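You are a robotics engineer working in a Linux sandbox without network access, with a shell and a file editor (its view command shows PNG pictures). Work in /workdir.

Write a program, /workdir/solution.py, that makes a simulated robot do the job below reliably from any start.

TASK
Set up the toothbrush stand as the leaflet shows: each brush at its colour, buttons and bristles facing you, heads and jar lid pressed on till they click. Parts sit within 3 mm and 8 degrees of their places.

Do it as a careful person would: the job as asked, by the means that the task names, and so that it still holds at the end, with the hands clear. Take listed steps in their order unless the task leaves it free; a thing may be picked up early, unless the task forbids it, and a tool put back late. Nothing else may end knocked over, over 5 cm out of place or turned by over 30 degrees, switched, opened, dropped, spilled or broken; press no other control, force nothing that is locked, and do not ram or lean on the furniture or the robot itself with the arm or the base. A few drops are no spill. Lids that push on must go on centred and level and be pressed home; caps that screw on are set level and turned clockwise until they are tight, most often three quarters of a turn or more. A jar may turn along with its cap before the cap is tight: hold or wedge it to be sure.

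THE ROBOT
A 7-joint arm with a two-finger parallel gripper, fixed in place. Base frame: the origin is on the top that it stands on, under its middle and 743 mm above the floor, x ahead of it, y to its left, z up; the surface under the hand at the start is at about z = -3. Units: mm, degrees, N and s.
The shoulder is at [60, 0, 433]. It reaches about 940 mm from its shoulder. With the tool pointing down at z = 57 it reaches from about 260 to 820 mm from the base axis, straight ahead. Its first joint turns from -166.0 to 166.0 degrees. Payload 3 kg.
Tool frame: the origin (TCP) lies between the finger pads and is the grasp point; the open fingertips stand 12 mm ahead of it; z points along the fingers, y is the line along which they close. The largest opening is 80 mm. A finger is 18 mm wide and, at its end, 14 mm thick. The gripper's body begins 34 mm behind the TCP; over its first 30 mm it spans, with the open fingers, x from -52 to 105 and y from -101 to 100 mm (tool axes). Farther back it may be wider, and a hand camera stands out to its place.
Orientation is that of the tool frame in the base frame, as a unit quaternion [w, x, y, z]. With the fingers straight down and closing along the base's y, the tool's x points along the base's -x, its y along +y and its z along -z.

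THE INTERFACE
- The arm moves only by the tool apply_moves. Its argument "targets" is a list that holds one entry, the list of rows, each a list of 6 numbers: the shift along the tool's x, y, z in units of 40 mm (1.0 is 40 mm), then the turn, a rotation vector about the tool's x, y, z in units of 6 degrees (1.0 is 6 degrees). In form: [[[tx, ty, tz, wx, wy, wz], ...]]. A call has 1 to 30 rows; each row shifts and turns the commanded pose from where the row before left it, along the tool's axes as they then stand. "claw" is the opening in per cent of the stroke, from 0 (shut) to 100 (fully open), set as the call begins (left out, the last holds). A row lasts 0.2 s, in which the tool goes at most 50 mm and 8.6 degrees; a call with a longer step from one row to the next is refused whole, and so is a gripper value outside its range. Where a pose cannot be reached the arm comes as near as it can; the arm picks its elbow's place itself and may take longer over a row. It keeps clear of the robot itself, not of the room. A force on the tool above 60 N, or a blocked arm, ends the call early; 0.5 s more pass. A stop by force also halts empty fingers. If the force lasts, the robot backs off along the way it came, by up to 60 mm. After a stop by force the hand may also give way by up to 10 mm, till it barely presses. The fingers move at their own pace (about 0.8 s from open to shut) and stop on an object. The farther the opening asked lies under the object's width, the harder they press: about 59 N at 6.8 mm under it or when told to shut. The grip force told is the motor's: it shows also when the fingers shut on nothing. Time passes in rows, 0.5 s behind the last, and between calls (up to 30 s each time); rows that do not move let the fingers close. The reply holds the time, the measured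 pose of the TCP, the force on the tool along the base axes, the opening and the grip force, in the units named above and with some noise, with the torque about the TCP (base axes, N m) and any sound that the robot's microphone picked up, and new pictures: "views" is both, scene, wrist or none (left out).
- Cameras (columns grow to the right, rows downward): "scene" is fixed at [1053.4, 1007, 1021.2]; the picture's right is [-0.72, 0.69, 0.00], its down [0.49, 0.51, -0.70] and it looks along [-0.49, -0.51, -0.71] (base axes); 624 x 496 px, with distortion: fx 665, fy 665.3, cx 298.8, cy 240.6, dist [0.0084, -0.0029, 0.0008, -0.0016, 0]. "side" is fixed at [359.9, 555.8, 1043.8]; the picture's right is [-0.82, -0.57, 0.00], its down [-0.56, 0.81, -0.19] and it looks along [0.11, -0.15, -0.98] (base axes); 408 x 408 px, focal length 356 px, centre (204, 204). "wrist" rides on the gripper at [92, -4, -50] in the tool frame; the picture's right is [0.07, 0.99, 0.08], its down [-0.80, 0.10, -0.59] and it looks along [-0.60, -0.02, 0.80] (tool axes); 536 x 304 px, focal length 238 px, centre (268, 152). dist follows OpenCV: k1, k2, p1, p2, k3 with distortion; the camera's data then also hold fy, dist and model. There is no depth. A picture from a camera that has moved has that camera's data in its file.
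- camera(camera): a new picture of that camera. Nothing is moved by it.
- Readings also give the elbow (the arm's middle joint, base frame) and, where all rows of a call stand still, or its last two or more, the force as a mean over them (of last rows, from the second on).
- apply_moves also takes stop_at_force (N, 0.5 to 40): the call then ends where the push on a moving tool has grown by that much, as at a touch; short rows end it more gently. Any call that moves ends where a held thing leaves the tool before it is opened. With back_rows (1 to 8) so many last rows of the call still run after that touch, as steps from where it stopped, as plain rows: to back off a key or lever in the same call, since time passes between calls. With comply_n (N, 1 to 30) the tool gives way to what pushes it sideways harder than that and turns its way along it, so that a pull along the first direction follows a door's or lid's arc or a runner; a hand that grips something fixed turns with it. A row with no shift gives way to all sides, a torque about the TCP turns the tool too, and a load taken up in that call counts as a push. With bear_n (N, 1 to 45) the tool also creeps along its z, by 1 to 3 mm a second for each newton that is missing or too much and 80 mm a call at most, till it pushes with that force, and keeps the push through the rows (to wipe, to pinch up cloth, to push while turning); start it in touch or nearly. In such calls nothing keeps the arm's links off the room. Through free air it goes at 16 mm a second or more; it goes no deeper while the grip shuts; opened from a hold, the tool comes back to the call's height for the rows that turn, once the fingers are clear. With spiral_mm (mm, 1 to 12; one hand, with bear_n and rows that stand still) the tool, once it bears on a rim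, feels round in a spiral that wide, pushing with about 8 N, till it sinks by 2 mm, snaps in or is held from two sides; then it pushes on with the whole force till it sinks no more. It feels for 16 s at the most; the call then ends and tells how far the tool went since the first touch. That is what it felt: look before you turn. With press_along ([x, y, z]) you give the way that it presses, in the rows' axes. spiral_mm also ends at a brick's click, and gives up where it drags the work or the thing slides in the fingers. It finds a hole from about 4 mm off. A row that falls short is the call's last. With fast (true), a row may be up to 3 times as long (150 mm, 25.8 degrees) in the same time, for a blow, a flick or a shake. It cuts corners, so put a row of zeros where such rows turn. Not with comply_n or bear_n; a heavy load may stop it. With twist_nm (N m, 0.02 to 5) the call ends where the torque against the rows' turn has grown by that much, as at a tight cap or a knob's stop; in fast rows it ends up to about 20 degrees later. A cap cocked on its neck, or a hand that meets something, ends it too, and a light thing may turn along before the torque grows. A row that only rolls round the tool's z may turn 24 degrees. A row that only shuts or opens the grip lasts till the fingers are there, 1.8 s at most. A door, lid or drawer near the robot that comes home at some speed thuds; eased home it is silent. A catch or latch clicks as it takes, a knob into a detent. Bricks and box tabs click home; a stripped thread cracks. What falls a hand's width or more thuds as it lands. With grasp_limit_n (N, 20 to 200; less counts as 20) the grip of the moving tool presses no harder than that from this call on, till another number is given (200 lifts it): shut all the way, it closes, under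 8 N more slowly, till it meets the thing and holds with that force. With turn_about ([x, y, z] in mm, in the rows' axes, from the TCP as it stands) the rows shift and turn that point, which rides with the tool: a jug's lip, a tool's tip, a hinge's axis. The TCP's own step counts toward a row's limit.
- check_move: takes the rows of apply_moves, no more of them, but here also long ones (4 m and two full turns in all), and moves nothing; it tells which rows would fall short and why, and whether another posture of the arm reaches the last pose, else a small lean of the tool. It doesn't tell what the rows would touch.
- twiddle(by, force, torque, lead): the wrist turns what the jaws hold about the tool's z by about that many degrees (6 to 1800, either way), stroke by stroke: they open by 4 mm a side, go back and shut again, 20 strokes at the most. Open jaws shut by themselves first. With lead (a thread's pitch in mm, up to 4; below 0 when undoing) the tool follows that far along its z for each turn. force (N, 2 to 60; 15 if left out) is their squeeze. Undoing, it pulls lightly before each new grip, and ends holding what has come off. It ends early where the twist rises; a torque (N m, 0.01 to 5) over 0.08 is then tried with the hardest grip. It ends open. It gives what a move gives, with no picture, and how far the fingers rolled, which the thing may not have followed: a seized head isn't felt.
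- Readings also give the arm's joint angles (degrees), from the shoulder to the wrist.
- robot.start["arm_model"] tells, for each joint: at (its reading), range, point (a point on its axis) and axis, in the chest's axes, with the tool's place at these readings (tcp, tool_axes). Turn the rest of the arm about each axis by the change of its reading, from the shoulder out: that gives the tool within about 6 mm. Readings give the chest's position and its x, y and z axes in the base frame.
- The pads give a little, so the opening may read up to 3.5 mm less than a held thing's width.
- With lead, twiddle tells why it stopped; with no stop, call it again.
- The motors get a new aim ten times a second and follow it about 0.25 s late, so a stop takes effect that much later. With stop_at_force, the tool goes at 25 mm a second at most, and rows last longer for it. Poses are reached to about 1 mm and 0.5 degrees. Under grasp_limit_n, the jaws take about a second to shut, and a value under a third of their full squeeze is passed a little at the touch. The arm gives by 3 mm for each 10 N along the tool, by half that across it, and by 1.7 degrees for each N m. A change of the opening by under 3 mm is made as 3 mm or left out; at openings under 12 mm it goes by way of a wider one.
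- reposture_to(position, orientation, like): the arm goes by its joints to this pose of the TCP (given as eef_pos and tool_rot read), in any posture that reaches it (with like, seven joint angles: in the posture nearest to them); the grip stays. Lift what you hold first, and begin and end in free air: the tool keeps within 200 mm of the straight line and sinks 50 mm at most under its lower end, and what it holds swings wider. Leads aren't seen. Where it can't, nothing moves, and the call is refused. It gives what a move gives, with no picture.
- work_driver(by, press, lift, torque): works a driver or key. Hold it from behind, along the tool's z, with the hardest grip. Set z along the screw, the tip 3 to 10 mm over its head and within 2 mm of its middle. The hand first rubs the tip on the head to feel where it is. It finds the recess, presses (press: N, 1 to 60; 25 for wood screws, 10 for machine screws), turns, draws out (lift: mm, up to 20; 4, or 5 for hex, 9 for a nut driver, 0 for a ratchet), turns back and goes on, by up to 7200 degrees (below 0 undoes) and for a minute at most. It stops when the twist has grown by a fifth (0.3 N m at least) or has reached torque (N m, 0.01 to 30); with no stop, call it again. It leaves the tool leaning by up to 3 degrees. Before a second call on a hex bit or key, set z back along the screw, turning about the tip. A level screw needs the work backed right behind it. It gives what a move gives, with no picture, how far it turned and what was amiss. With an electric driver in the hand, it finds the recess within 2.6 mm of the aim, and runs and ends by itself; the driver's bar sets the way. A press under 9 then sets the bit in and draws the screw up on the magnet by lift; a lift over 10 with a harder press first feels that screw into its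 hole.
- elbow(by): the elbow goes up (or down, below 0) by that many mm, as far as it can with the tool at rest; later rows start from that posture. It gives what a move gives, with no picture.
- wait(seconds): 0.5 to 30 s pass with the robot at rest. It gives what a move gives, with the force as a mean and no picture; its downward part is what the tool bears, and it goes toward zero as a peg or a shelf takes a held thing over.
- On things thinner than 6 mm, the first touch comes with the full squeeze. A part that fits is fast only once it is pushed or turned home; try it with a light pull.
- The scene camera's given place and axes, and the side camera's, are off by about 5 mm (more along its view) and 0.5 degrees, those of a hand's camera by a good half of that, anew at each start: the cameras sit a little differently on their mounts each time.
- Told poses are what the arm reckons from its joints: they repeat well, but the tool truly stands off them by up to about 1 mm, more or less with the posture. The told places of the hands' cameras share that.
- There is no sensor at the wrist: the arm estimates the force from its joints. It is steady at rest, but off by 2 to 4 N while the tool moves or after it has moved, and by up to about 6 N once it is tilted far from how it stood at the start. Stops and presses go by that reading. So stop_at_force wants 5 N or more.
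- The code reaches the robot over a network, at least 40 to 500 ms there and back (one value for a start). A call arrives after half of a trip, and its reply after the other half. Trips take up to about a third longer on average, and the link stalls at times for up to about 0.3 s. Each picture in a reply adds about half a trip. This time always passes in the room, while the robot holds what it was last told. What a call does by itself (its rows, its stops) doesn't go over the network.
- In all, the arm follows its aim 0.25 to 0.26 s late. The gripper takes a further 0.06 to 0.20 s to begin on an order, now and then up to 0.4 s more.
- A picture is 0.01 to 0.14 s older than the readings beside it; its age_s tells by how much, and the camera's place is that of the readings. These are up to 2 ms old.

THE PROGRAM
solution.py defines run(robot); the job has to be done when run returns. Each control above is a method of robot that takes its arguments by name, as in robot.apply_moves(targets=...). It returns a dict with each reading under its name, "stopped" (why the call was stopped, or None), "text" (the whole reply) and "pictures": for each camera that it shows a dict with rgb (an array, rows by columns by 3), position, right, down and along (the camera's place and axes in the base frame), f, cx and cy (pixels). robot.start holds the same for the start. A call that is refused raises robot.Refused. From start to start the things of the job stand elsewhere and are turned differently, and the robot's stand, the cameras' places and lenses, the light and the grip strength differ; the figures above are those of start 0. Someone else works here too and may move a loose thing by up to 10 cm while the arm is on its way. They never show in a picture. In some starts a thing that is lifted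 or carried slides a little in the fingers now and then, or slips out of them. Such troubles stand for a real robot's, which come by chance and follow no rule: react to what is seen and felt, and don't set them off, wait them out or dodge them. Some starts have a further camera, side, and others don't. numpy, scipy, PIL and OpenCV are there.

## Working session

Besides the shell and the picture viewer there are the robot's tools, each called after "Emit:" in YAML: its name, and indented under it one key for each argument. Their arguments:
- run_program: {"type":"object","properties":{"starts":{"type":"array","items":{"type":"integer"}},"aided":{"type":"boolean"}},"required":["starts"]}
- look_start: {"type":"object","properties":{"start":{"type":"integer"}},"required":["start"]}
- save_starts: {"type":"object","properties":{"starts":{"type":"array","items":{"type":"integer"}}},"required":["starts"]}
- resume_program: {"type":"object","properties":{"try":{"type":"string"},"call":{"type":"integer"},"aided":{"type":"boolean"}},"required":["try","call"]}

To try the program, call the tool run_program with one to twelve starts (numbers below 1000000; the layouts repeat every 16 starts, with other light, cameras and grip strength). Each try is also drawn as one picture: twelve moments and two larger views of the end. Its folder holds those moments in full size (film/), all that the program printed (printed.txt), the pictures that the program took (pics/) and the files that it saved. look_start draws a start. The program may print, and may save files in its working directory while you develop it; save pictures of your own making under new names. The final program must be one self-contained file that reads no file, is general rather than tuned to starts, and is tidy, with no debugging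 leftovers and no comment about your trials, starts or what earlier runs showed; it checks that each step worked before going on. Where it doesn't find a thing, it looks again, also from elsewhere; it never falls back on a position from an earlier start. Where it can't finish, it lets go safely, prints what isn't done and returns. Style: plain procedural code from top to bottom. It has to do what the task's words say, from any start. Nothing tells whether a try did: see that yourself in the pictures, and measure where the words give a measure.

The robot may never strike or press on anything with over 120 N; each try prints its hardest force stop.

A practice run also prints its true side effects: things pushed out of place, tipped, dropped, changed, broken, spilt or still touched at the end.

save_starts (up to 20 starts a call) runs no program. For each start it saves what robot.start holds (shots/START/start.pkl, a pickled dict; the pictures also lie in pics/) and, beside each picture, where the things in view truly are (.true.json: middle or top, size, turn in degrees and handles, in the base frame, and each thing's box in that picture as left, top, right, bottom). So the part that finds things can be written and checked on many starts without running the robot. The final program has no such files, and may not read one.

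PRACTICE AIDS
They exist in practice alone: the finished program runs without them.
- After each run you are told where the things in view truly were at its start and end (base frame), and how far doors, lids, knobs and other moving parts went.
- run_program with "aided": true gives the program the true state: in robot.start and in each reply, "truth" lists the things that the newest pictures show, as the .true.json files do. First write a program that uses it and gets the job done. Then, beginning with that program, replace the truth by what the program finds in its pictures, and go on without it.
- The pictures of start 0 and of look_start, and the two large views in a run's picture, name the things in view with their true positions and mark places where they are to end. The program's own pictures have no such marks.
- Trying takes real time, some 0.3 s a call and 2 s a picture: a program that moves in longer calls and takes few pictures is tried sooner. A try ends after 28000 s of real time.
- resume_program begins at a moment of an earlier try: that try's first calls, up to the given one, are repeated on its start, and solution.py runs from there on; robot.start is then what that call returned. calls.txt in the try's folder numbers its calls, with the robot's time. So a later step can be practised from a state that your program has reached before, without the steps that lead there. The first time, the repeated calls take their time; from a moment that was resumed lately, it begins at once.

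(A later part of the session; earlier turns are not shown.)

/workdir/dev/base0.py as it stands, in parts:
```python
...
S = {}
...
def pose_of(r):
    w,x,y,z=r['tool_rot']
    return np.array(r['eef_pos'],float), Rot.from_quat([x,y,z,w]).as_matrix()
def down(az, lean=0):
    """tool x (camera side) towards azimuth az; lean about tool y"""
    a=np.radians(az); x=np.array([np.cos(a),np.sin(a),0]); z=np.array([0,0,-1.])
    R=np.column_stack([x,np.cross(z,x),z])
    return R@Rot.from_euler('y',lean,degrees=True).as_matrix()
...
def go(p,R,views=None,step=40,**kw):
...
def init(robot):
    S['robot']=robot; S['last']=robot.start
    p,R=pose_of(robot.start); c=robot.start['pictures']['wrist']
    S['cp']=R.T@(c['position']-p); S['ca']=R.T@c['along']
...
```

View /workdir/v/a.png

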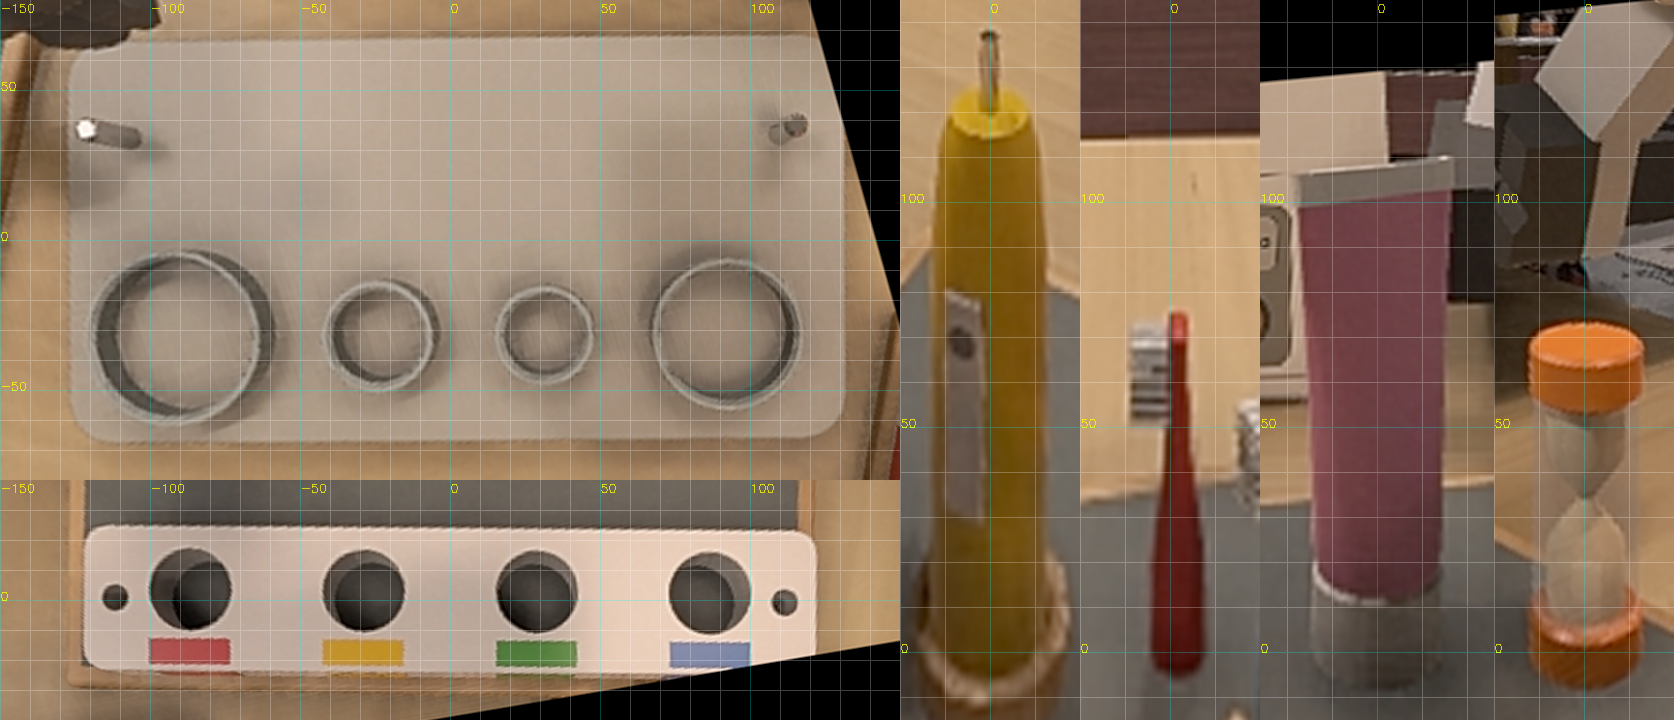

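```bash
cd /workdir && cat > dev/geo.py <<'E'
import cv2, numpy as np
from scipy.spatial.transform import Rotation as Rot

def frame(position=(0,0,0), yaw=0.0, lean=0.0):
    T=np.eye(4); T[:3,:3]=Rot.from_euler('ZY',[yaw,lean],degrees=True).as_matrix(); T[:3,3]=position; return T
def carry(T,X): return X@T[:3,:3].T+T[:3,3]
def nudge(T,d):
    N=T.copy(); N[:3,:3]=Rot.from_rotvec(d[3:6],degrees=True).as_matrix()@T[:3,:3]; N[:3,3]+=d[:3]; return N
def project(v,X):
    q=(X-v['C'])@v['R']; return np.stack([v['f']*q[...,0]/q[...,2]+v['cx'],v['fy']*q[...,1]/q[...,2]+v['cy']],-1)
def solid(levels,x=0.,y=0.,hole=False,rims=(0,-1)):
    L=np.array([list(l)+[0]*(4-len(l)) for l in levels],float)
    return dict(L=L,at=np.array([x,y]),hole=hole,rims=rims)
def section(s,z):
    return [np.interp(z,s['L'][:,0],s['L'][:,k]) for k in (1,2,3)]
def dist(shape,X):
    d=np.full(X.shape[:-1],1e3)
    for s in shape:
        r,p,q=section(s,X[...,2])
        a=np.abs(X[...,0]-s['at'][0])-p; b=np.abs(X[...,1]-s['at'][1])-q
        e=np.hypot(np.maximum(a,0),np.maximum(b,0))+np.minimum(np.maximum(a,b),0)-r
        h=np.maximum(s['L'][0,0]-X[...,2],X[...,2]-s['L'][-1,0])
        d=np.maximum(d,-np.maximum(e,s['L'][0,0]-X[...,2])) if s['hole'] else np.minimum(d,np.maximum(e,h))
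    return d
def outline(shape,eye,ref):
    P=[];D=[]
    for s,s0 in zip(shape,ref):
        for k in s['rims']:
            z,r,p,q=s['L'][k]; _,r0,p0,q0=s0['L'][k]
            n=4*int(max(2,r0*0.6)); a=(np.arange(n)+.5)*2*np.pi/n
            c,sn=np.cos(a),np.sin(a)
            P.append(np.column_stack([s['at'][0]+p*np.sign(c)+r*c,s['at'][1]+q*np.sign(sn)+r*sn,np.full(n,z)])); D.append(np.column_stack([-sn,c,0*c]))
            for sg in (1,-1):
                n=int(np.ceil(p0/1.5)); t=(np.arange(n)+.5)/max(n,1)*2-1
                P.append(np.column_stack([s['at'][0]+t*p,s['at'][1]+sg*(q+r)+0*t,z+0*t])); D.append(np.tile([-sg,0,0],(n,1)))
                n=int(np.ceil(q0/1.5)); t=(np.arange(n)+.5)/max(n,1)*2-1
                P.append(np.column_stack([s['at'][0]+sg*(p+r)+0*t,s['at'][1]+t*q,z+0*t])); D.append(np.tile([0,sg,0],(n,1)))
        n=int((s0['L'][-1,0]-s0['L'][0,0])/2)
        z=s['L'][0,0]+(np.arange(n)+.5)/max(n,1)*(s['L'][-1,0]-s['L'][0,0])
        for sg in (1,-1):
            r,p,q=section(s,z); r1,p1,q1=section(s,z+.1); cx=cy=0*z
            for _ in range(2):
                dx,dy=eye[0]-s['at'][0]-cx,eye[1]-s['at'][1]-cy
                a=np.arctan2(dy,dx)+sg*np.arccos(np.clip((r+(r1-r)*10*(eye[2]-z))/np.hypot(dx,dy),-1,1))
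                c,sn=np.cos(a),np.sin(a); cx,cy=p*np.sign(c),q*np.sign(sn)
            A=np.column_stack([s['at'][0]+cx+r*c,s['at'][1]+cy+r*sn,z]); B=np.column_stack([s['at'][0]+p1*np.sign(c)+r1*c,s['at'][1]+q1*np.sign(sn)+r1*sn,z+.1])
            P.append(A); D.append((B-A)*10*sg)
    return np.vstack(P),np.vstack(D)
STEPS=np.geomspace(0.7,150,45)
def visible(shape,P,eye):
    d=eye-P; d/=np.linalg.norm(d,axis=1)[:,None]
    return dist(shape,P[:,None]+d[:,None]*STEPS[:,None]).min(1)>-0.25
def search(v,uv,n,w):
    t=np.arange(-w-1,w+1.01,0.25); tang=n[:,::-1]*[1,-1]
    prof=0
    img=v.setdefault('img',v['rgb'].astype(np.float32))
    for o in (-0.8,0,0.8):
        g=(uv[:,None]+o*tang[:,None]+n[:,None]*t[:,None]).astype(np.float32)
        prof=prof+cv2.remap(img,g[...,0],g[...,1],cv2.INTER_CUBIC,borderMode=cv2.BORDER_REPLICATE)/3
    g=np.linalg.norm(prof[:,4:]-prof[:,:-4],axis=2); t=t[2:-2]
    a,b,c=g[:,:-2],g[:,1:-1],g[:,2:]
    pk=(b>a)&(b>=c); off=t[1:-1]+0.25*np.where(pk,0.5*(a-c)/np.minimum(a-2*b+c,-1e-6),0)
    sc=pk*np.minimum(b,60)*np.exp(-0.5*(off/(0.6*w))**2); k=sc.argmax(1); i=np.arange(len(k))
    return off[i,k],np.clip((b[i,k]*pk[i,k]-6)/25,0,1)
def fit(make,par,sig,T,views,scale,free=(5,5,5,.01,.01,5),ws=(4,3,2,1.5,1.5,1,1,1)):
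    names=list(par); x0=np.r_[np.zeros(6),[par[k] for k in names]]; x=x0.copy()
    sd=np.r_[free,[sig.get(k,sig['*']) for k in names]]
    ref=make(**par)
    def pts(x,v):
        Tn=nudge(T,x); sh=make(**dict(zip(names,x[6:]))); eye=carry(np.linalg.inv(Tn),v['C'])/scale
        P,D=outline(sh,eye,ref); return sh,eye,P,project(v,carry(Tn,P*scale)),project(v,carry(Tn,(P+D*.1)*scale))
    for w in ws:
        A=[];B=[];W=[];dbg=[]
        for v in views:
            sh,eye,P,uv,u2=pts(x,v); t=u2-uv; t/=np.linalg.norm(t,axis=1)[:,None]+1e-12; n=t[:,::-1]*[1,-1]
            H,Wd=v['rgb'].shape[:2]
            ok=visible(sh,P,eye)&(uv[:,0]>3)&(uv[:,0]<Wd-4)&(uv[:,1]>3)&(uv[:,1]<H-4)
            if ok.sum()<5: dbg.append(None); continue
            off,wt=search(v,uv[ok],n[ok],w)
            J=np.column_stack([np.sum((pts(x+0.01*e,v)[3]-uv)*n,1)[ok]/0.01 for e in np.eye(len(x))])
            A.append(J);B.append(off);W.append(wt*(np.abs(J).max(1)<20)); dbg.append((uv[ok],n[ok],off,wt))
        A,B,W=np.vstack(A),np.concatenate(B),np.concatenate(W); d=0*x
        for _ in range(6):
            r=B-A@d; ww=W/(1+(r/(0.3*w))**2)/0.5**2
            Hs=A.T@(A*ww[:,None])+np.diag(sd**-2.); d=np.linalg.solve(Hs,A.T@(ww*B)+(x0-x)/sd**2)
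        x=x+d
    e=np.sqrt(np.diag(np.linalg.inv(Hs)))
    Tn=nudge(T,x)
    print('pose',Tn[:3,3].round(2),round(np.degrees(np.arctan2(Tn[1,0],Tn[0,0])),2),'med',np.median(np.abs(r[W>.5])).round(2),' '.join(f'{k}={a:.2f}({b:.2f})' for k,a,b in zip(names,x[6:],e[6:])))
    return Tn,dbg
def show(views,dbg,size=440):
    out=[]
    for v,d in zip(views,dbg):
        if d is None: continue
        uv,n,off,wt=d; lo,hi=uv.min(0),uv.max(0); c=(lo+hi)/2; k=size/((hi-lo).max()+10)
        M=np.array([[-k,0,size/2+k*c[0]],[0,-k,size/2+k*c[1]]])
        m=cv2.warpAffine(np.ascontiguousarray(v['rgb'][...,::-1]),M,(size,size),flags=cv2.INTER_CUBIC)
        for p,o,w in zip(uv@M[:,:2].T+M[:,2],off,wt): cv2.circle(m,tuple(np.round(p).astype(int)),1,(0,255,0) if abs(o)<.5 and w>.2 else (255,0,255),-1)
        out.append(m)
    return out
E
cat > dev/meas.py <<'E'
from geo import *
import pickle
V=pickle.load(open('/workdir/dev/views0.pkl','rb'))
def stand(L,W,cr,h,hr,hp,px,py,pr,ry,x0,x1,x2,x3,r0,r1,r2,r3,wall):
    s=[solid([(0,cr,L-cr,W-cr),(h,cr,L-cr,W-cr)])]
    for x,r in ((x0,r0),(x1,r1),(x2,r2),(x3,r3)):
        s+=[solid([(h,r+wall),(hr,r+wall)],x,ry),solid([(h,r),(hr,r)],x,ry,hole=True)]
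    return s+[solid([(h,pr),(hp,pr)],sg*px,py) for sg in (1,-1)]
def rail(L,W,cr,h,px,py,pr,pitch,hy,hr,tx,ty,tq):
    s=[solid([(0,cr,L-cr,W-cr),(h,cr,L-cr,W-cr)])]
    s+=[solid([(0,pr),(h,pr)],sg*px,py,hole=True,rims=(-1,)) for sg in (1,-1)]
    s+=[solid([(0,hr),(h,hr)],k*pitch,hy,hole=True,rims=(-1,)) for k in (-1.5,-.5,.5,1.5)]
    s+=[solid([(h,0.1,tx,tq),(h+.1,0.1,tx,tq)],k*pitch,ty,rims=(-1,)) for k in (-1.5,-.5,.5,1.5)]
    return s
def cup(r0,r1,h,w): return [solid([(0,r0),(h,r1)]),solid([(4,r0-w),(h,r1-w)],hole=True,rims=(-1,))]
def timer(r,rg,a,b,h): return [solid([(0,r),(a,r)]),solid([(a,rg),(b,rg)],rims=()),solid([(b,r),(h,r)])]
def lid(r,a,h): return [solid([(a,r),(h,r)])]
def tube(rc,hc,r0,p1,r1,hs,h,p2): return [solid([(0,rc),(hc,rc)]),solid([(hc,r0),(hs,r1,p1)],rims=(-1,)),solid([(hs,1,p2),(h,1,p2)],rims=(-1,))]
def handle(r0,r1,r2,r3,r4,r5,h,rs,hs): return [solid([(0,r0),(40,r1),(80,r2),(95,r3),(110,r4),(h,r5)],rims=(-1,)),solid([(h,rs),(hs,rs)],rims=(-1,))]
O=[]
def run(make,par,T,idx,**k):
    vs=[V[i] for i in idx]; print(make.__name__,end=' ')
    T,d=fit(make,par,{'*':3},T,vs,1.03,**k); O.extend(show(vs,d)[:2])
run(stand,dict(L=135,W=70,cr=14,h=16,hr=26,hp=38,px=112,py=35,pr=3.5,ry=-33,x0=-89,x1=-24,x2=31,x3=91,r0=26.5,r1=15.5,r2=14,r3=23,wall=2.5),frame([432,279,-3],-154),[4,7,0,1,2,3,5,6,8])
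run(rail,dict(L=122,W=24,cr=8,h=15.5,px=112,py=0,pr=4.3,pitch=58,hy=3,hr=13.7,tx=13.5,ty=-17.5,tq=4.3),frame([206,361,7],107),[17,18,0,14,15,16,19,20,21,22])
fr=(5,5,.3,.01,.01,.01)
I=[19,22,14,15,16,17,18,20,21]
run(cup,dict(r0=24,r1=27.5,h=72,w=2.5),frame([62,278,6.8]),I,free=fr)
run(cup,dict(r0=21,r1=21,h=40.5,w=3),frame([97,353,6.8]),I,free=fr)
run(timer,dict(r=12.5,rg=10.5,a=10,b=59,h=69),frame([24,339,6.8]),I,free=fr)
run(lid,dict(r=21,a=8,h=15.5),frame([54,435,6.8]),I,free=fr)
run(tube,dict(rc=14.5,hc=19,r0=14,p1=20,r1=1,hs=100,h=108,p2=20),frame([156,282,6.8],40),I,free=(5,5,.3,.01,.01,3))
run(handle,dict(r0=12.5,r1=12.7,r2=12.7,r3=12,r4=11,r5=9,h=119,rs=2.2,hs=138),frame([677,336,6.8],40),[12,11,0,1,9],free=fr)
cv2.imwrite('/workdir/v/a.png',np.vstack([np.hstack(O[i:i+4]) for i in range(0,16,4)]))
E
cd dev && time python3 meas.py
```

```text
stand pose [431.8  278.45  -3.09] -153.53 med 0.31 L=134.21(0.04) W=69.65(0.02) cr=15.61(0.17) h=16.39(0.30) hr=26.03(0.30) hp=37.30(0.32) px=111.59(0.04) py=35.50(0.04) pr=3.81(0.03) ry=-32.05(0.02) x0=-90.94(0.04) x1=-23.73(0.04) x2=30.12(0.04) x3=90.87(0.04) r0=26.56(0.02) r1=16.12(0.03) r2=14.33(0.03) r3=22.82(0.02) wall=1.28(0.02)
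rail pose [205.79 360.74   7.76] 106.59 med 0.16 L=122.19(0.05) W=24.05(0.01) cr=8.15(0.19) h=14.53(0.15) px=111.70(0.08) py=-0.01(0.06) pr=4.20(0.05) pitch=57.82(0.02) hy=2.86(0.02) hr=13.66(0.02) tx=13.25(0.04) ty=-17.80(0.02) tq=4.20(0.02)
cup pose [ 62.21 277.81   7.23] -0.0 med 0.18 r0=24.21(0.07) r1=27.89(0.03) h=72.13(0.17) w=3.03(0.04)
cup pose [ 96.98 353.08   7.84] 0.0 med 0.19 r0=21.09(0.05) r1=21.20(0.03) h=39.11(0.15) w=3.42(0.05)
timer pose [ 23.58 339.     7.4 ] 0.0 med 0.24 r=12.34(0.03) rg=11.83(0.05) a=9.72(0.20) b=58.35(0.18) h=67.60(0.16)
lid pose [ 53.86 434.37   6.76] -0.0 med 0.22 r=21.06(0.03) a=5.75(0.31) h=13.78(0.30)
tube pose [155.81 281.56   7.32] 40.3 med 0.28 rc=14.54(0.05) hc=18.29(0.24) r0=14.89(0.07) p1=18.55(0.11) r1=1.45(0.05) hs=100.91(0.23) h=107.22(0.22) p2=20.62(0.08)
handle pose [677.24 335.62   6.91] 40.0 med 0.18 r0=14.10(0.15) r1=12.44(0.09) r2=12.74(0.08) r3=12.33(0.11) r4=11.37(0.12) r5=8.68(0.08) h=120.16(0.30) rs=2.17(0.07) hs=136.71(0.33)
real	0m12.279s
user	0m14.025s
sys	0m0.144s
```

View /workdir/v/a.png

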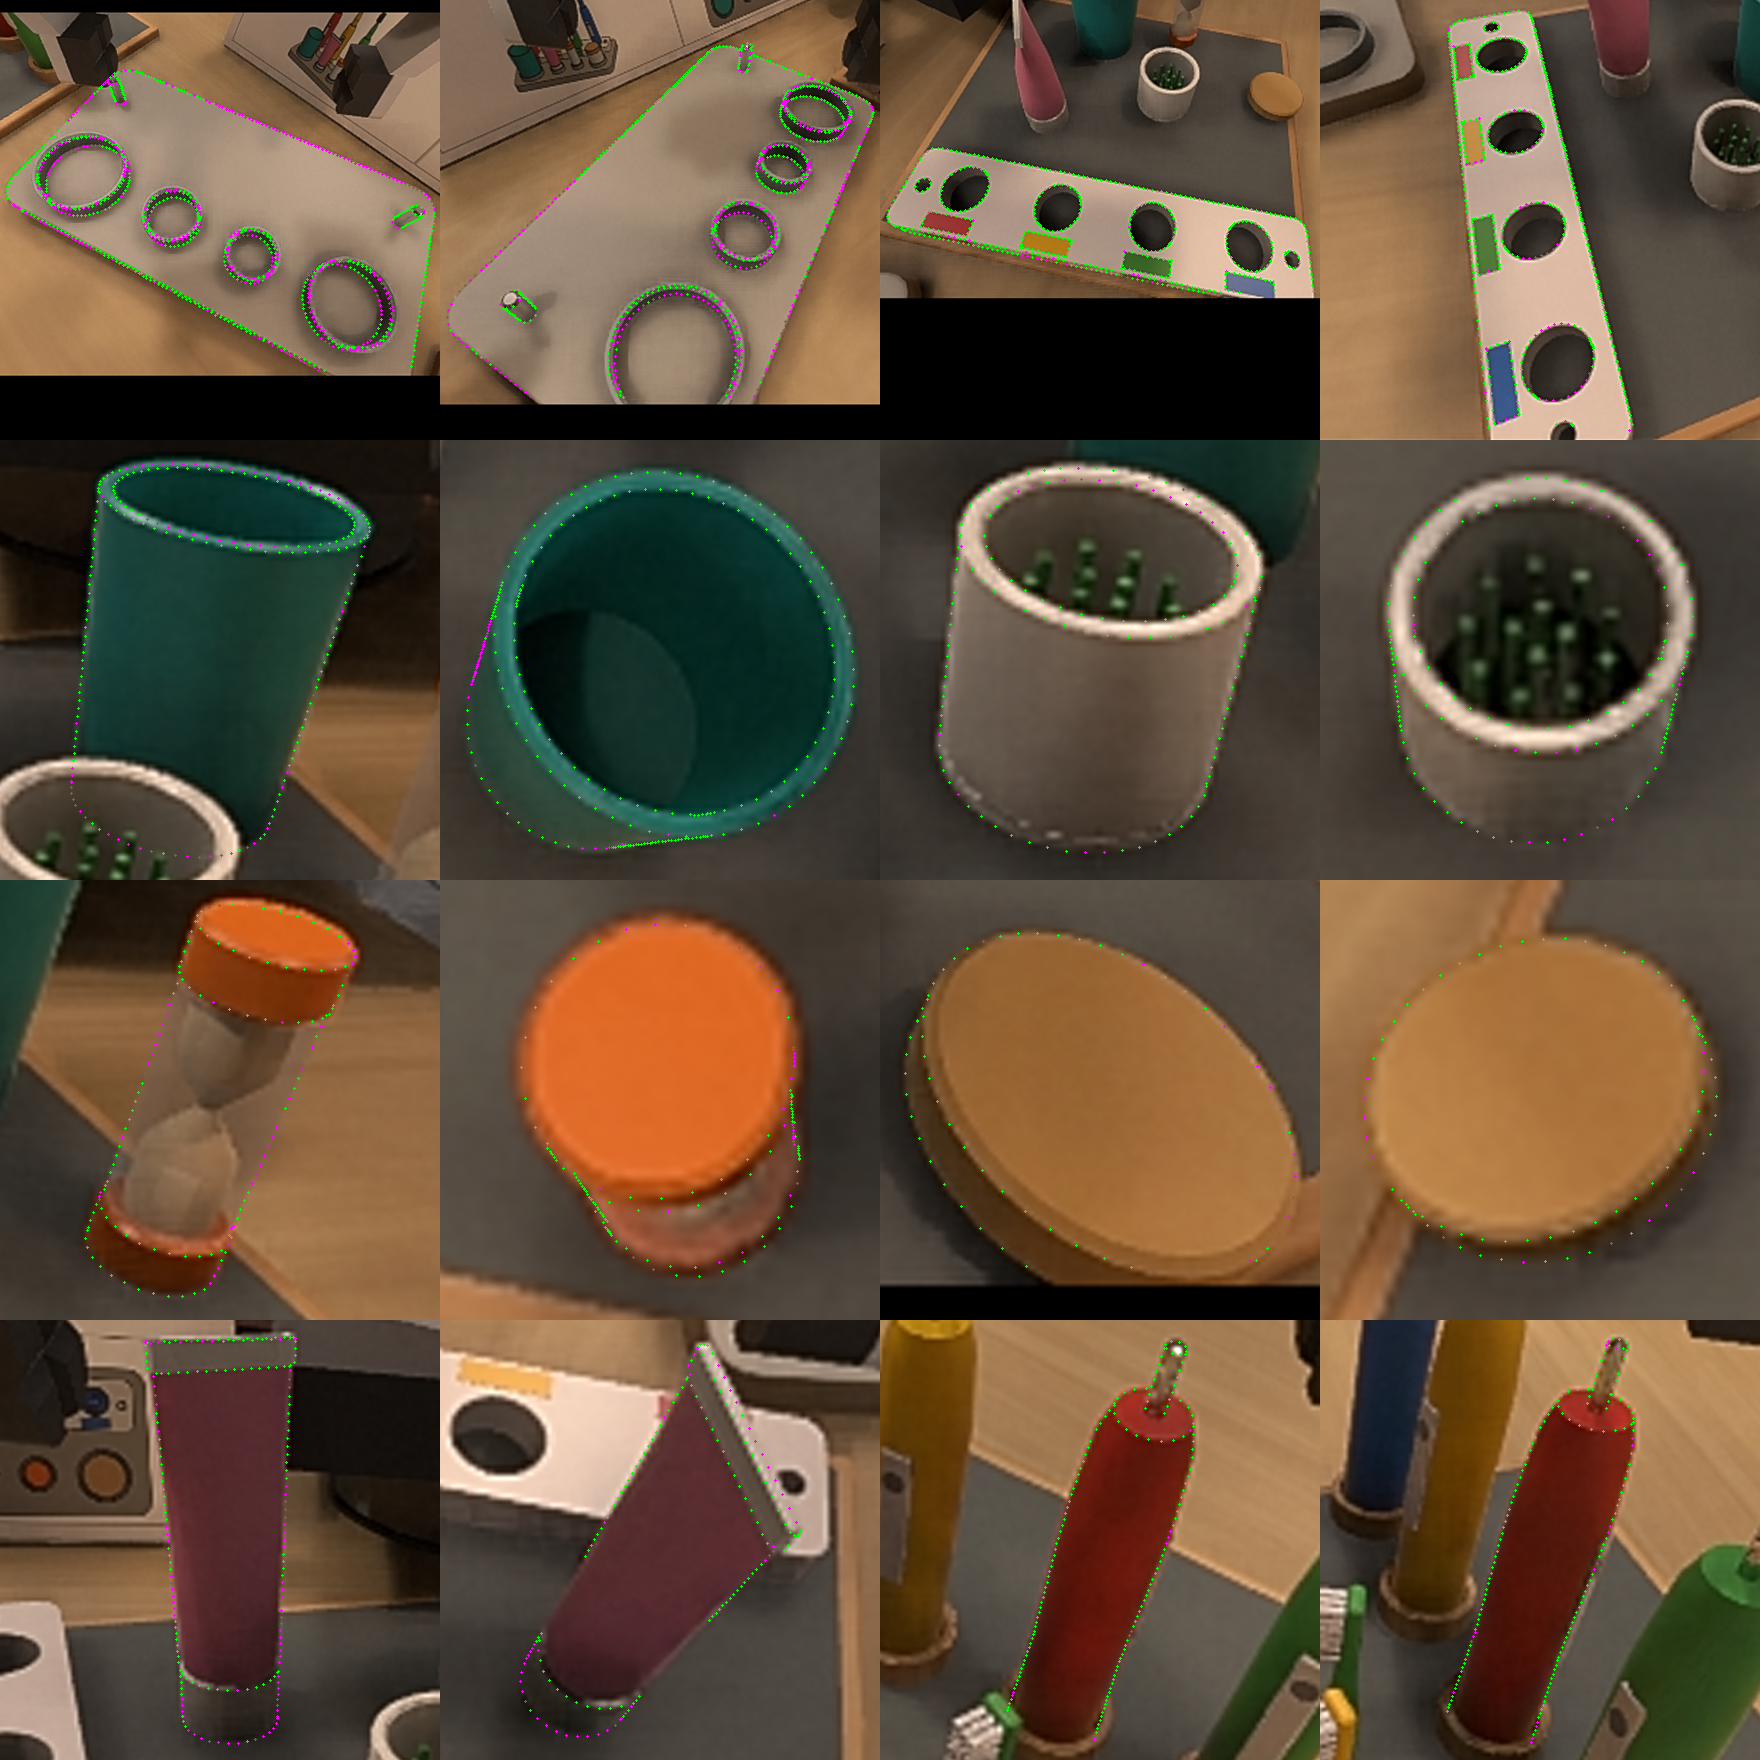

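```bash
cd /workdir/dev && cat > meas2.py <<'E'
exec(open('meas.py').read().split('O=[]')[0])
vs=[V[i] for i in [4,7,2,3,5,6,19,18]]
T,d=fit(stand,dict(L=135,W=70,cr=16,h=16.3,hr=26,hp=37.5,px=112,py=35.6,pr=3.7,ry=-32,x0=-91,x1=-24,x2=30,x3=91,r0=25.5,r1=15.3,r2=13.5,r3=22,wall=3),{'*':3},frame([431.8,278.45,-3],-153.53),vs,1.027,ws=(1,1,1,1))
st,sh=pickle.load(open('/workdir/runs/003_start0/shots.pkl','rb'))
O=[]
def box(x0,x1,y0,y1,z0,z1):
    P=np.array([[x,y,z] for x in (x0,x1) for y in (y0,y1) for z in (z0,z1)],float)
    return [(P[i],P[j]) for i in range(8) for j in range(i) if bin(i^j).count('1')==1]
for i in (0,1,4,5,6,7):
    r=sh[i][1]; p=r['pictures']['scene']
    v=dict(C=p['position'],R=np.column_stack([p['right'],p['down'],p['along']]),f=p['f'],fy=p['fy'],cx=p['cx'],cy=p['cy'])
    T=np.eye(4); T[:3,:3]=Rot.from_quat(r['tool_rot'],scalar_first=True).as_matrix(); T[:3,3]=r['eef_pos']
    c=project(v,carry(T,np.array([0,0,-110.]))); k=2.4
    M=np.array([[k,0,280-k*c[0]],[0,k,280-k*c[1]]])
    m=cv2.warpAffine(np.ascontiguousarray(p['rgb'][...,::-1]),M,(560,560),flags=cv2.INTER_CUBIC); m=(255*(m/255.)**0.7).astype(np.uint8)
    for a,b in box(-30,30,-101,101,-100,-34)+box(75,115,-20,20,-75,-40)+box(-52,-30,-20,20,-80,-34):
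        u=project(v,carry(T,np.array([a,b])))@M[:,:2].T+M[:,2]; cv2.line(m,*map(tuple,u.round().astype(int)),(0,255,0),1)
    O.append(m)
cv2.imwrite('/workdir/v/a.png',np.vstack([np.hstack(O[:3]),np.hstack(O[3:])]))
for s in [0,1,2,3,4,5,6,7,8,9,11,12,13,14,15]:
    r=pickle.load(open(f'/workdir/shots/{s}/start.pkl','rb')); p=r['pictures']['wrist']; R=Rot.from_quat(r['tool_rot'],scalar_first=True).as_matrix()
    print(s,(R.T@(p['position']-r['eef_pos'])).round(),(R.T@p['along']).round(2),(R.T@p['right']).round(2),r['chest position'],r['arm_model']['point'][0],r['joint angles'])
E
python3 meas2.py
```

```text
pose [431.81 278.48  -2.8 ] -153.52 med 0.3 L=134.46(0.04) W=69.82(0.02) cr=15.69(0.19) h=16.41(0.12) hr=26.56(0.12) hp=37.11(0.16) px=111.96(0.05) py=35.64(0.04) pr=3.83(0.03) ry=-31.84(0.02) x0=-91.97(0.04) x1=-24.11(0.04) x2=30.73(0.04) x3=91.62(0.04) r0=26.15(0.02) r1=15.62(0.02) r2=13.68(0.03) r3=22.38(0.02) wall=2.33(0.02)
0 [ 92.  -4. -50.] [-0.6  -0.02  0.8 ] [0.07 0.99 0.08] [-0.1, -0.1, 433.1] [60.0, 0.0, 0.0] [61.0, -4.2, 2.9, 142.7, 0.4, 41.4, 63.6]
1 [ 88.  -1. -53.] [-0.62 -0.02  0.78] [0.   1.   0.03] [0.2, -0.0, 432.8] [60.0, 0.0, 0.0] [19.9, -11.3, 2.6, 147.5, 0.7, 43.7, 22.0]
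2 [ 90.  -3. -49.] [-0.49 -0.06  0.87] [-0.1   0.99  0.02] [-0.3, -0.0, 433.0] [60.0, 0.0, 0.0] [0.2, -60.6, 0.0, 154.9, 0.6, 125.0, 1.4]
3 [ 89.   2. -52.] [-0.62 -0.03  0.78] [0.01 1.   0.05] [-0.0, -0.0, 432.9] [60.0, 0.0, 0.0] [13.9, -5.0, -15.9, 142.8, -2.0, 42.0, -0.4]
4 [ 82.   6. -47.] [-0.57 -0.02  0.82] [0.01 1.   0.03] [0.0, 0.2, 433.1] [60.0, 0.0, 0.0] [38.6, 2.9, 0.2, 133.2, -0.1, 43.8, 38.8]
5 [ 90.  -3. -54.] [-0.52 -0.05  0.85] [-0.06  1.    0.03] [0.1, -0.1, 433.0] [60.0, 0.0, 0.0] [12.9, -6.4, -16.4, 150.9, -3.1, 35.2, -0.9]
6 [ 89.  -1. -47.] [-0.55 -0.01  0.84] [-0.09  0.99 -0.05] [-0.1, 0.1, 432.8] [60.0, 0.0, 0.0] [35.2, 6.5, 0.1, 135.0, -0.1, 38.6, 35.2]
7 [ 85.  -5. -49.] [-0.53 -0.04  0.85] [-0.05  1.    0.01] [-0.0, -0.2, 433.1] [60.0, 0.0, 0.0] [4.2, -2.0, -2.3, 151.6, -0.2, 30.4, 2.0]
8 [ 85.  -6. -51.] [-0.59  0.05  0.81] [ 0.07  1.   -0.02] [0.1, -0.1, 433.1] [60.0, 0.0, 0.0] [72.0, 10.2, 0.4, 137.3, -0.2, 32.4, 72.6]
9 [ 92.  -4. -51.] [-0.49  0.    0.87] [0.07 1.   0.04] [0.1, -0.1, 433.1] [60.0, 0.0, 0.0] [17.7, 6.7, -0.3, 141.4, 0.0, 31.9, 17.4]
11 [ 92.  -5. -53.] [-0.58 -0.03  0.81] [-0.08  1.   -0.02] [-0.1, -0.1, 433.1] [60.0, 0.0, 0.0] [61.5, -18.0, 1.7, 152.8, 0.7, 45.2, 62.6]
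12 [ 90.  -5. -53.] [-0.6   0.06  0.8 ] [-0.02  1.   -0.08] [0.1, -0.1, 432.9] [60.0, 0.0, 0.0] [26.7, -13.4, -47.3, 149.0, -14.9, 41.2, -8.5]
13 [ 90.   5. -50.] [-0.51 -0.06  0.86] [-0.01  1.    0.06] [-0.0, -0.1, 433.2] [60.0, 0.0, 0.0] [-7.8, -19.9, -0.3, 155.0, 0.1, 44.8, -7.8]
14 [ 85.  -6. -47.] [-0.59  0.05  0.8 ] [-0.    1.   -0.06] [-0.1, -0.1, 432.9] [60.0, 0.0, 0.0] [28.3, -10.3, 1.7, 146.7, 0.5, 43.5, 29.6]
15 [ 86.  -3. -53.] [-0.55 -0.01  0.83] [0.02 1.   0.02] [0.1, -0.2, 433.1] [60.0, 0.0, 0.0] [61.1, -4.4, 3.1, 153.3, 0.5, 31.2, 63.8]
```

View /workdir/v/a.png

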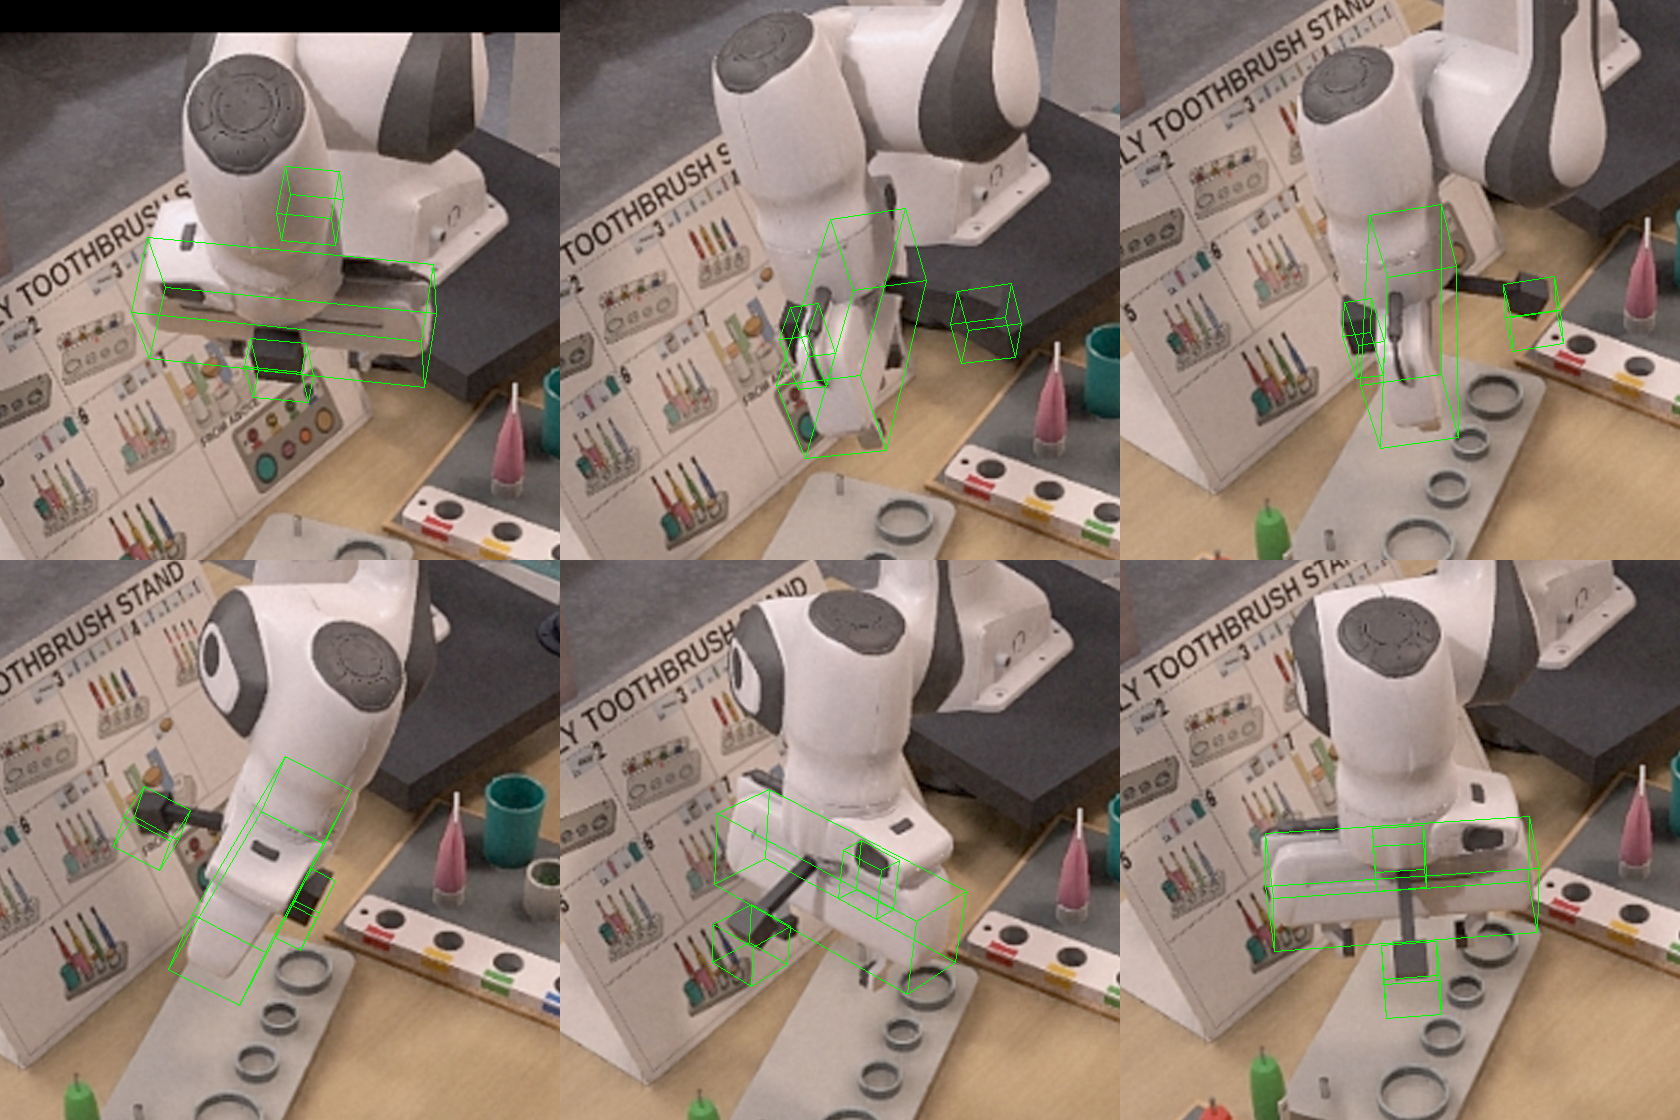

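```bash
cd /workdir && cat > dev/ex3.py <<'E'
def run(robot):
    init(robot)
    R=down(215); p=np.array([432,279,150.])
    def rep(tag,r,pp=None):
        S['last']=r; p1,R1=pose_of(r)
        print(tag,np.round(R.T@(p1-p),2),np.round(np.degrees(Rot.from_matrix(R.T@R1).as_rotvec()),2),r['stopped'],r['ft_force'],r.get('mean force'),r['clock'])
    go(p,R); rep('go',S['last'])
    for i in range(3): rep('zero',robot.apply_moves(targets=[[[0]*6]]))
    for i in range(2): rep('wait',robot.wait(seconds=1))
    for i in range(5): rep('x+.3',robot.apply_moves(targets=[[[0.3/40,0,0,0,0,0]]]))
    for i in range(5): rep('x-.3',robot.apply_moves(targets=[[[-0.3/40,0,0,0,0,0]]]))
    for i in range(4): rep('y+.5 s',robot.apply_moves(targets=[[[0,0.5/40,0,0,0,0]]+[[0]*6]*4]))
    for i in range(4): rep('z+5',robot.apply_moves(targets=[[[0,0,1/40,0,0,0]]*5]))
    for i in range(4): rep('z+5 f',robot.apply_moves(targets=[[[0,0,2.5/40,0,0,0]]*2],stop_at_force=6))
    p=np.array([440,255,45.]); go(p,R,claw=0); rep('go',S['last'])
    rep('touch',robot.apply_moves(targets=[[[0,0,1.5/40,0,0,0]]*20],stop_at_force=5)); print(S['last']['text'])
    rep('wait',robot.wait(seconds=1))
    rep('zero',robot.apply_moves(targets=[[[0]*6]*2]))
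    for i in range(4): rep('z+2',robot.apply_moves(targets=[[[0,0,2/40,0,0,0]]+[[0]*6]*2]))
    rep('zero',robot.apply_moves(targets=[[[0]*6]*2]))
    rep('bear',robot.apply_moves(targets=[[[0]*6]*8],bear_n=30)); print(S['last']['text'])
    rep('zero',robot.apply_moves(targets=[[[0]*6]*2]))
    rep('up',robot.apply_moves(targets=[[[0,0,-10/40,0,0,0]]*3]))
    rep('zero',robot.apply_moves(targets=[[[0]*6]*2]))
    print(robot.check_move(targets=[[[0,0,0,0,0,30],[-20,0,0,0,0,0]]]))
E
cat dev/base0.py dev/ex3.py > solution.py
```

```text
(no output)
```

Emit:
run_program:
  starts: [0]

```text
start 0: the program ran to its end; ended at 61 s after 42 calls; force stops 0; side effects: none; picture: runs/004_start0/film.png
truly, at the start (base frame, mm): toothbrush stand middle [432.0, 279.0, 16.0], turned -154.0 degrees; white brush rail middle [206.0, 361.0, 15.0], turned 107.0 degrees; red toothbrush handle middle [677.0, 336.0, 77.0], turned -39.0 degrees; red toothbrush head middle [741.0, 437.0, 44.0], turned -176.0 degrees; yellow toothbrush handle middle [733.0, 349.0, 77.0], turned -162.0 degrees; yellow toothbrush head middle [629.0, 398.0, 44.0], turned -159.0 degrees; green toothbrush handle middle [621.0, 323.0, 77.0], turned -167.0 degrees; green toothbrush head middle [664.0, 391.0, 44.0], turned 170.0 degrees; blue toothbrush handle middle [789.0, 362.0, 77.0], turned 23.0 degrees; blue toothbrush head middle [721.0, 412.0, 44.0], turned -150.0 degrees; teal rinsing cup middle [62.0, 278.0, 44.0], turned -170.0 degrees; pink toothpaste tube middle [156.0, 282.0, 62.0], turned 40.0 degrees; orange sand timer middle [24.0, 339.0, 42.0], turned -50.0 degrees; white floss pick jar middle [97.0, 353.0, 27.0], turned 113.0 degrees; bamboo jar lid middle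 [54.0, 435.0, 15.0], turned 66.0 degrees; rinsing things board middle [122.0, 332.0, 2.0], turned -164.0 degrees
truly, at the end (base frame, mm): toothbrush stand middle [432.0, 279.0, 16.0], turned -154.0 degrees; white brush rail middle [206.0, 361.0, 15.0], turned 107.0 degrees; red toothbrush handle middle [677.0, 336.0, 77.0], turned -39.0 degrees; red toothbrush head middle [741.0, 437.0, 44.0], turned -176.0 degrees; yellow toothbrush handle middle [733.0, 349.0, 77.0], turned -162.0 degrees; yellow toothbrush head middle [629.0, 398.0, 44.0], turned -159.0 degrees; green toothbrush handle middle [621.0, 323.0, 77.0], turned -167.0 degrees; green toothbrush head middle [664.0, 391.0, 44.0], turned 170.0 degrees; blue toothbrush handle middle [789.0, 362.0, 77.0], turned 23.0 degrees; blue toothbrush head middle [721.0, 412.0, 44.0], turned -150.0 degrees; teal rinsing cup middle [62.0, 278.0, 44.0], turned -170.0 degrees; pink toothpaste tube middle [156.0, 282.0, 62.0], turned 40.0 degrees; orange sand timer middle [24.0, 339.0, 42.0], turned -50.0 degrees; white floss pick jar middle [97.0, 353.0, 27.0], turned 113.0 degrees; bamboo jar lid middle [54.0, 435.0, 15.0], turned 66.0 degrees; brush stand leaflet middle [382.0, 46.0, 129.0], turned -171.0 degrees
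d pose now lies on the row's line, as far along as the tool got [0.0, 1.2, 0.7] None 44.5
clock: 44.5
eef_pos: [439.5, 254.6, 26.9]
tool_rot: [0.001, -0.301, 0.954, -0.003]
ft_force: [0.0, 1.2, 0.7]
torque: [-0.15, -0.18, 0.04]
finger_gap: 0.0
grip_force: 40.3
joint angles: [35.5, 41.6, -0.7, 136.1, 3.4, 2.3, -3.5]
elbow: [282.0, 157.1, 614.0]
joints allow a turn about the tool's z of: [170.0, -260.0]
chest position: [-0.1, -0.1, 433.1]
chest axes: [[1.0, 0.0, 0.0], [0.0, 1.0, 0.0], [0.0, 0.0, 1.0]]
stopped in row 15: the force on the tool changed by as much as was asked; the commanded pose now lies on the row's line, as far along as the tool got
wait [ 0.64 -0.04 18.1 ] [ 0.36 -0.01 -0.02] None [-1.4, 0.7, 4.2] [-0.39, 1.29, 1.0] 46.3
zero [ 0.64 -0.04 18.1 ] [ 0.36 -0.01 -0.02] None [-0.1, 1.4, 0.6] [-0.41, 1.31, 0.92] 47.6
z+2 [ 0.64 -0.04 18.2 ] [ 0.36 -0.01 -0.02] None [-1.8, 0.3, 5.9] [-1.78, 0.33, 5.84] 49.0
z+2 [ 0.64 -0.04 18.3 ] [ 0.22  0.07 -0.02] None [-3.4, -1.4, 11.7] [-3.48, -1.15, 11.69] 50.4
z+2 [ 0.42 -0.07 18.3 ] [ 0.22  0.07 -0.02] None [-4.5, -1.9, 17.1] [-4.6, -2.0, 16.97] 51.8
z+2 [-0.16 -0.11 18.3 ] [ 0.14 -0.07 -0.02] None [-5.3, -2.6, 22.0] [-5.4, -2.57, 22.16] 53.2
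zero [-0.16 -0.11 18.3 ] [ 0.14 -0.07 -0.02] None [-5.5, -2.6, 22.2] [-5.36, -2.55, 22.13] 54.5
bear [-0.22 -0.03 18.3 ] [ 0.14 -0.07 -0.02] None [-7.0, -3.3, 29.9] [-6.87, -3.28, 29.32] 56.9
clock: 56.9
eef_pos: [440.2, 255.1, 26.7]
tool_rot: [0.001, -0.301, 0.954, -0.001]
ft_force: [-7.0, -3.3, 29.9]
mean force: [-6.87, -3.28, 29.32]
torque: [-0.27, -0.01, 0.02]
finger_gap: 0.0
grip_force: 40.4
joint angles: [34.9, 41.8, -0.3, 135.9, 3.4, 2.3, -3.7]
elbow: [283.1, 155.0, 614.0]
joints allow a turn about the tool's z of: [170.0, -260.0]
chest position: [-0.3, -0.2, 433.1]
chest axes: [[1.0, 0.0, 0.0004], [0.0, 1.0, 0.0002], [-0.0004, -0.0002, 1.0]]
zero [-0.22 -0.03 18.3 ] [ 0.14 -0.07 -0.02] None [-7.0, -3.4, 30.1] [-6.98, -3.32, 29.93] 58.1
up [ 1.14 -0.06 -0.2 ] [ 0.22  0.07 -0.02] None [2.1, 0.7, 0.2] None 59.5
zero [ 0.86 -0.01 -0.2 ] [ 0.22  0.07 -0.02] None [2.2, 1.0, 0.1] [2.09, 0.9, 0.06] 60.8
{'stopped': None, 'text': 'would fall short: row 1, 2 (row 1: joint 7 at its end (1 is at the shoulder); short by 0.0 mm and 4.0 degrees; another posture of the arm reaches the last pose)', 'would fall short': 'row 1, 2 (row 1: joint 7 at its end (1 is at the shoulder); short by 0.0 mm and 4.0 degrees; another posture of the arm reaches the last pose)', 'pictures': {}}
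```

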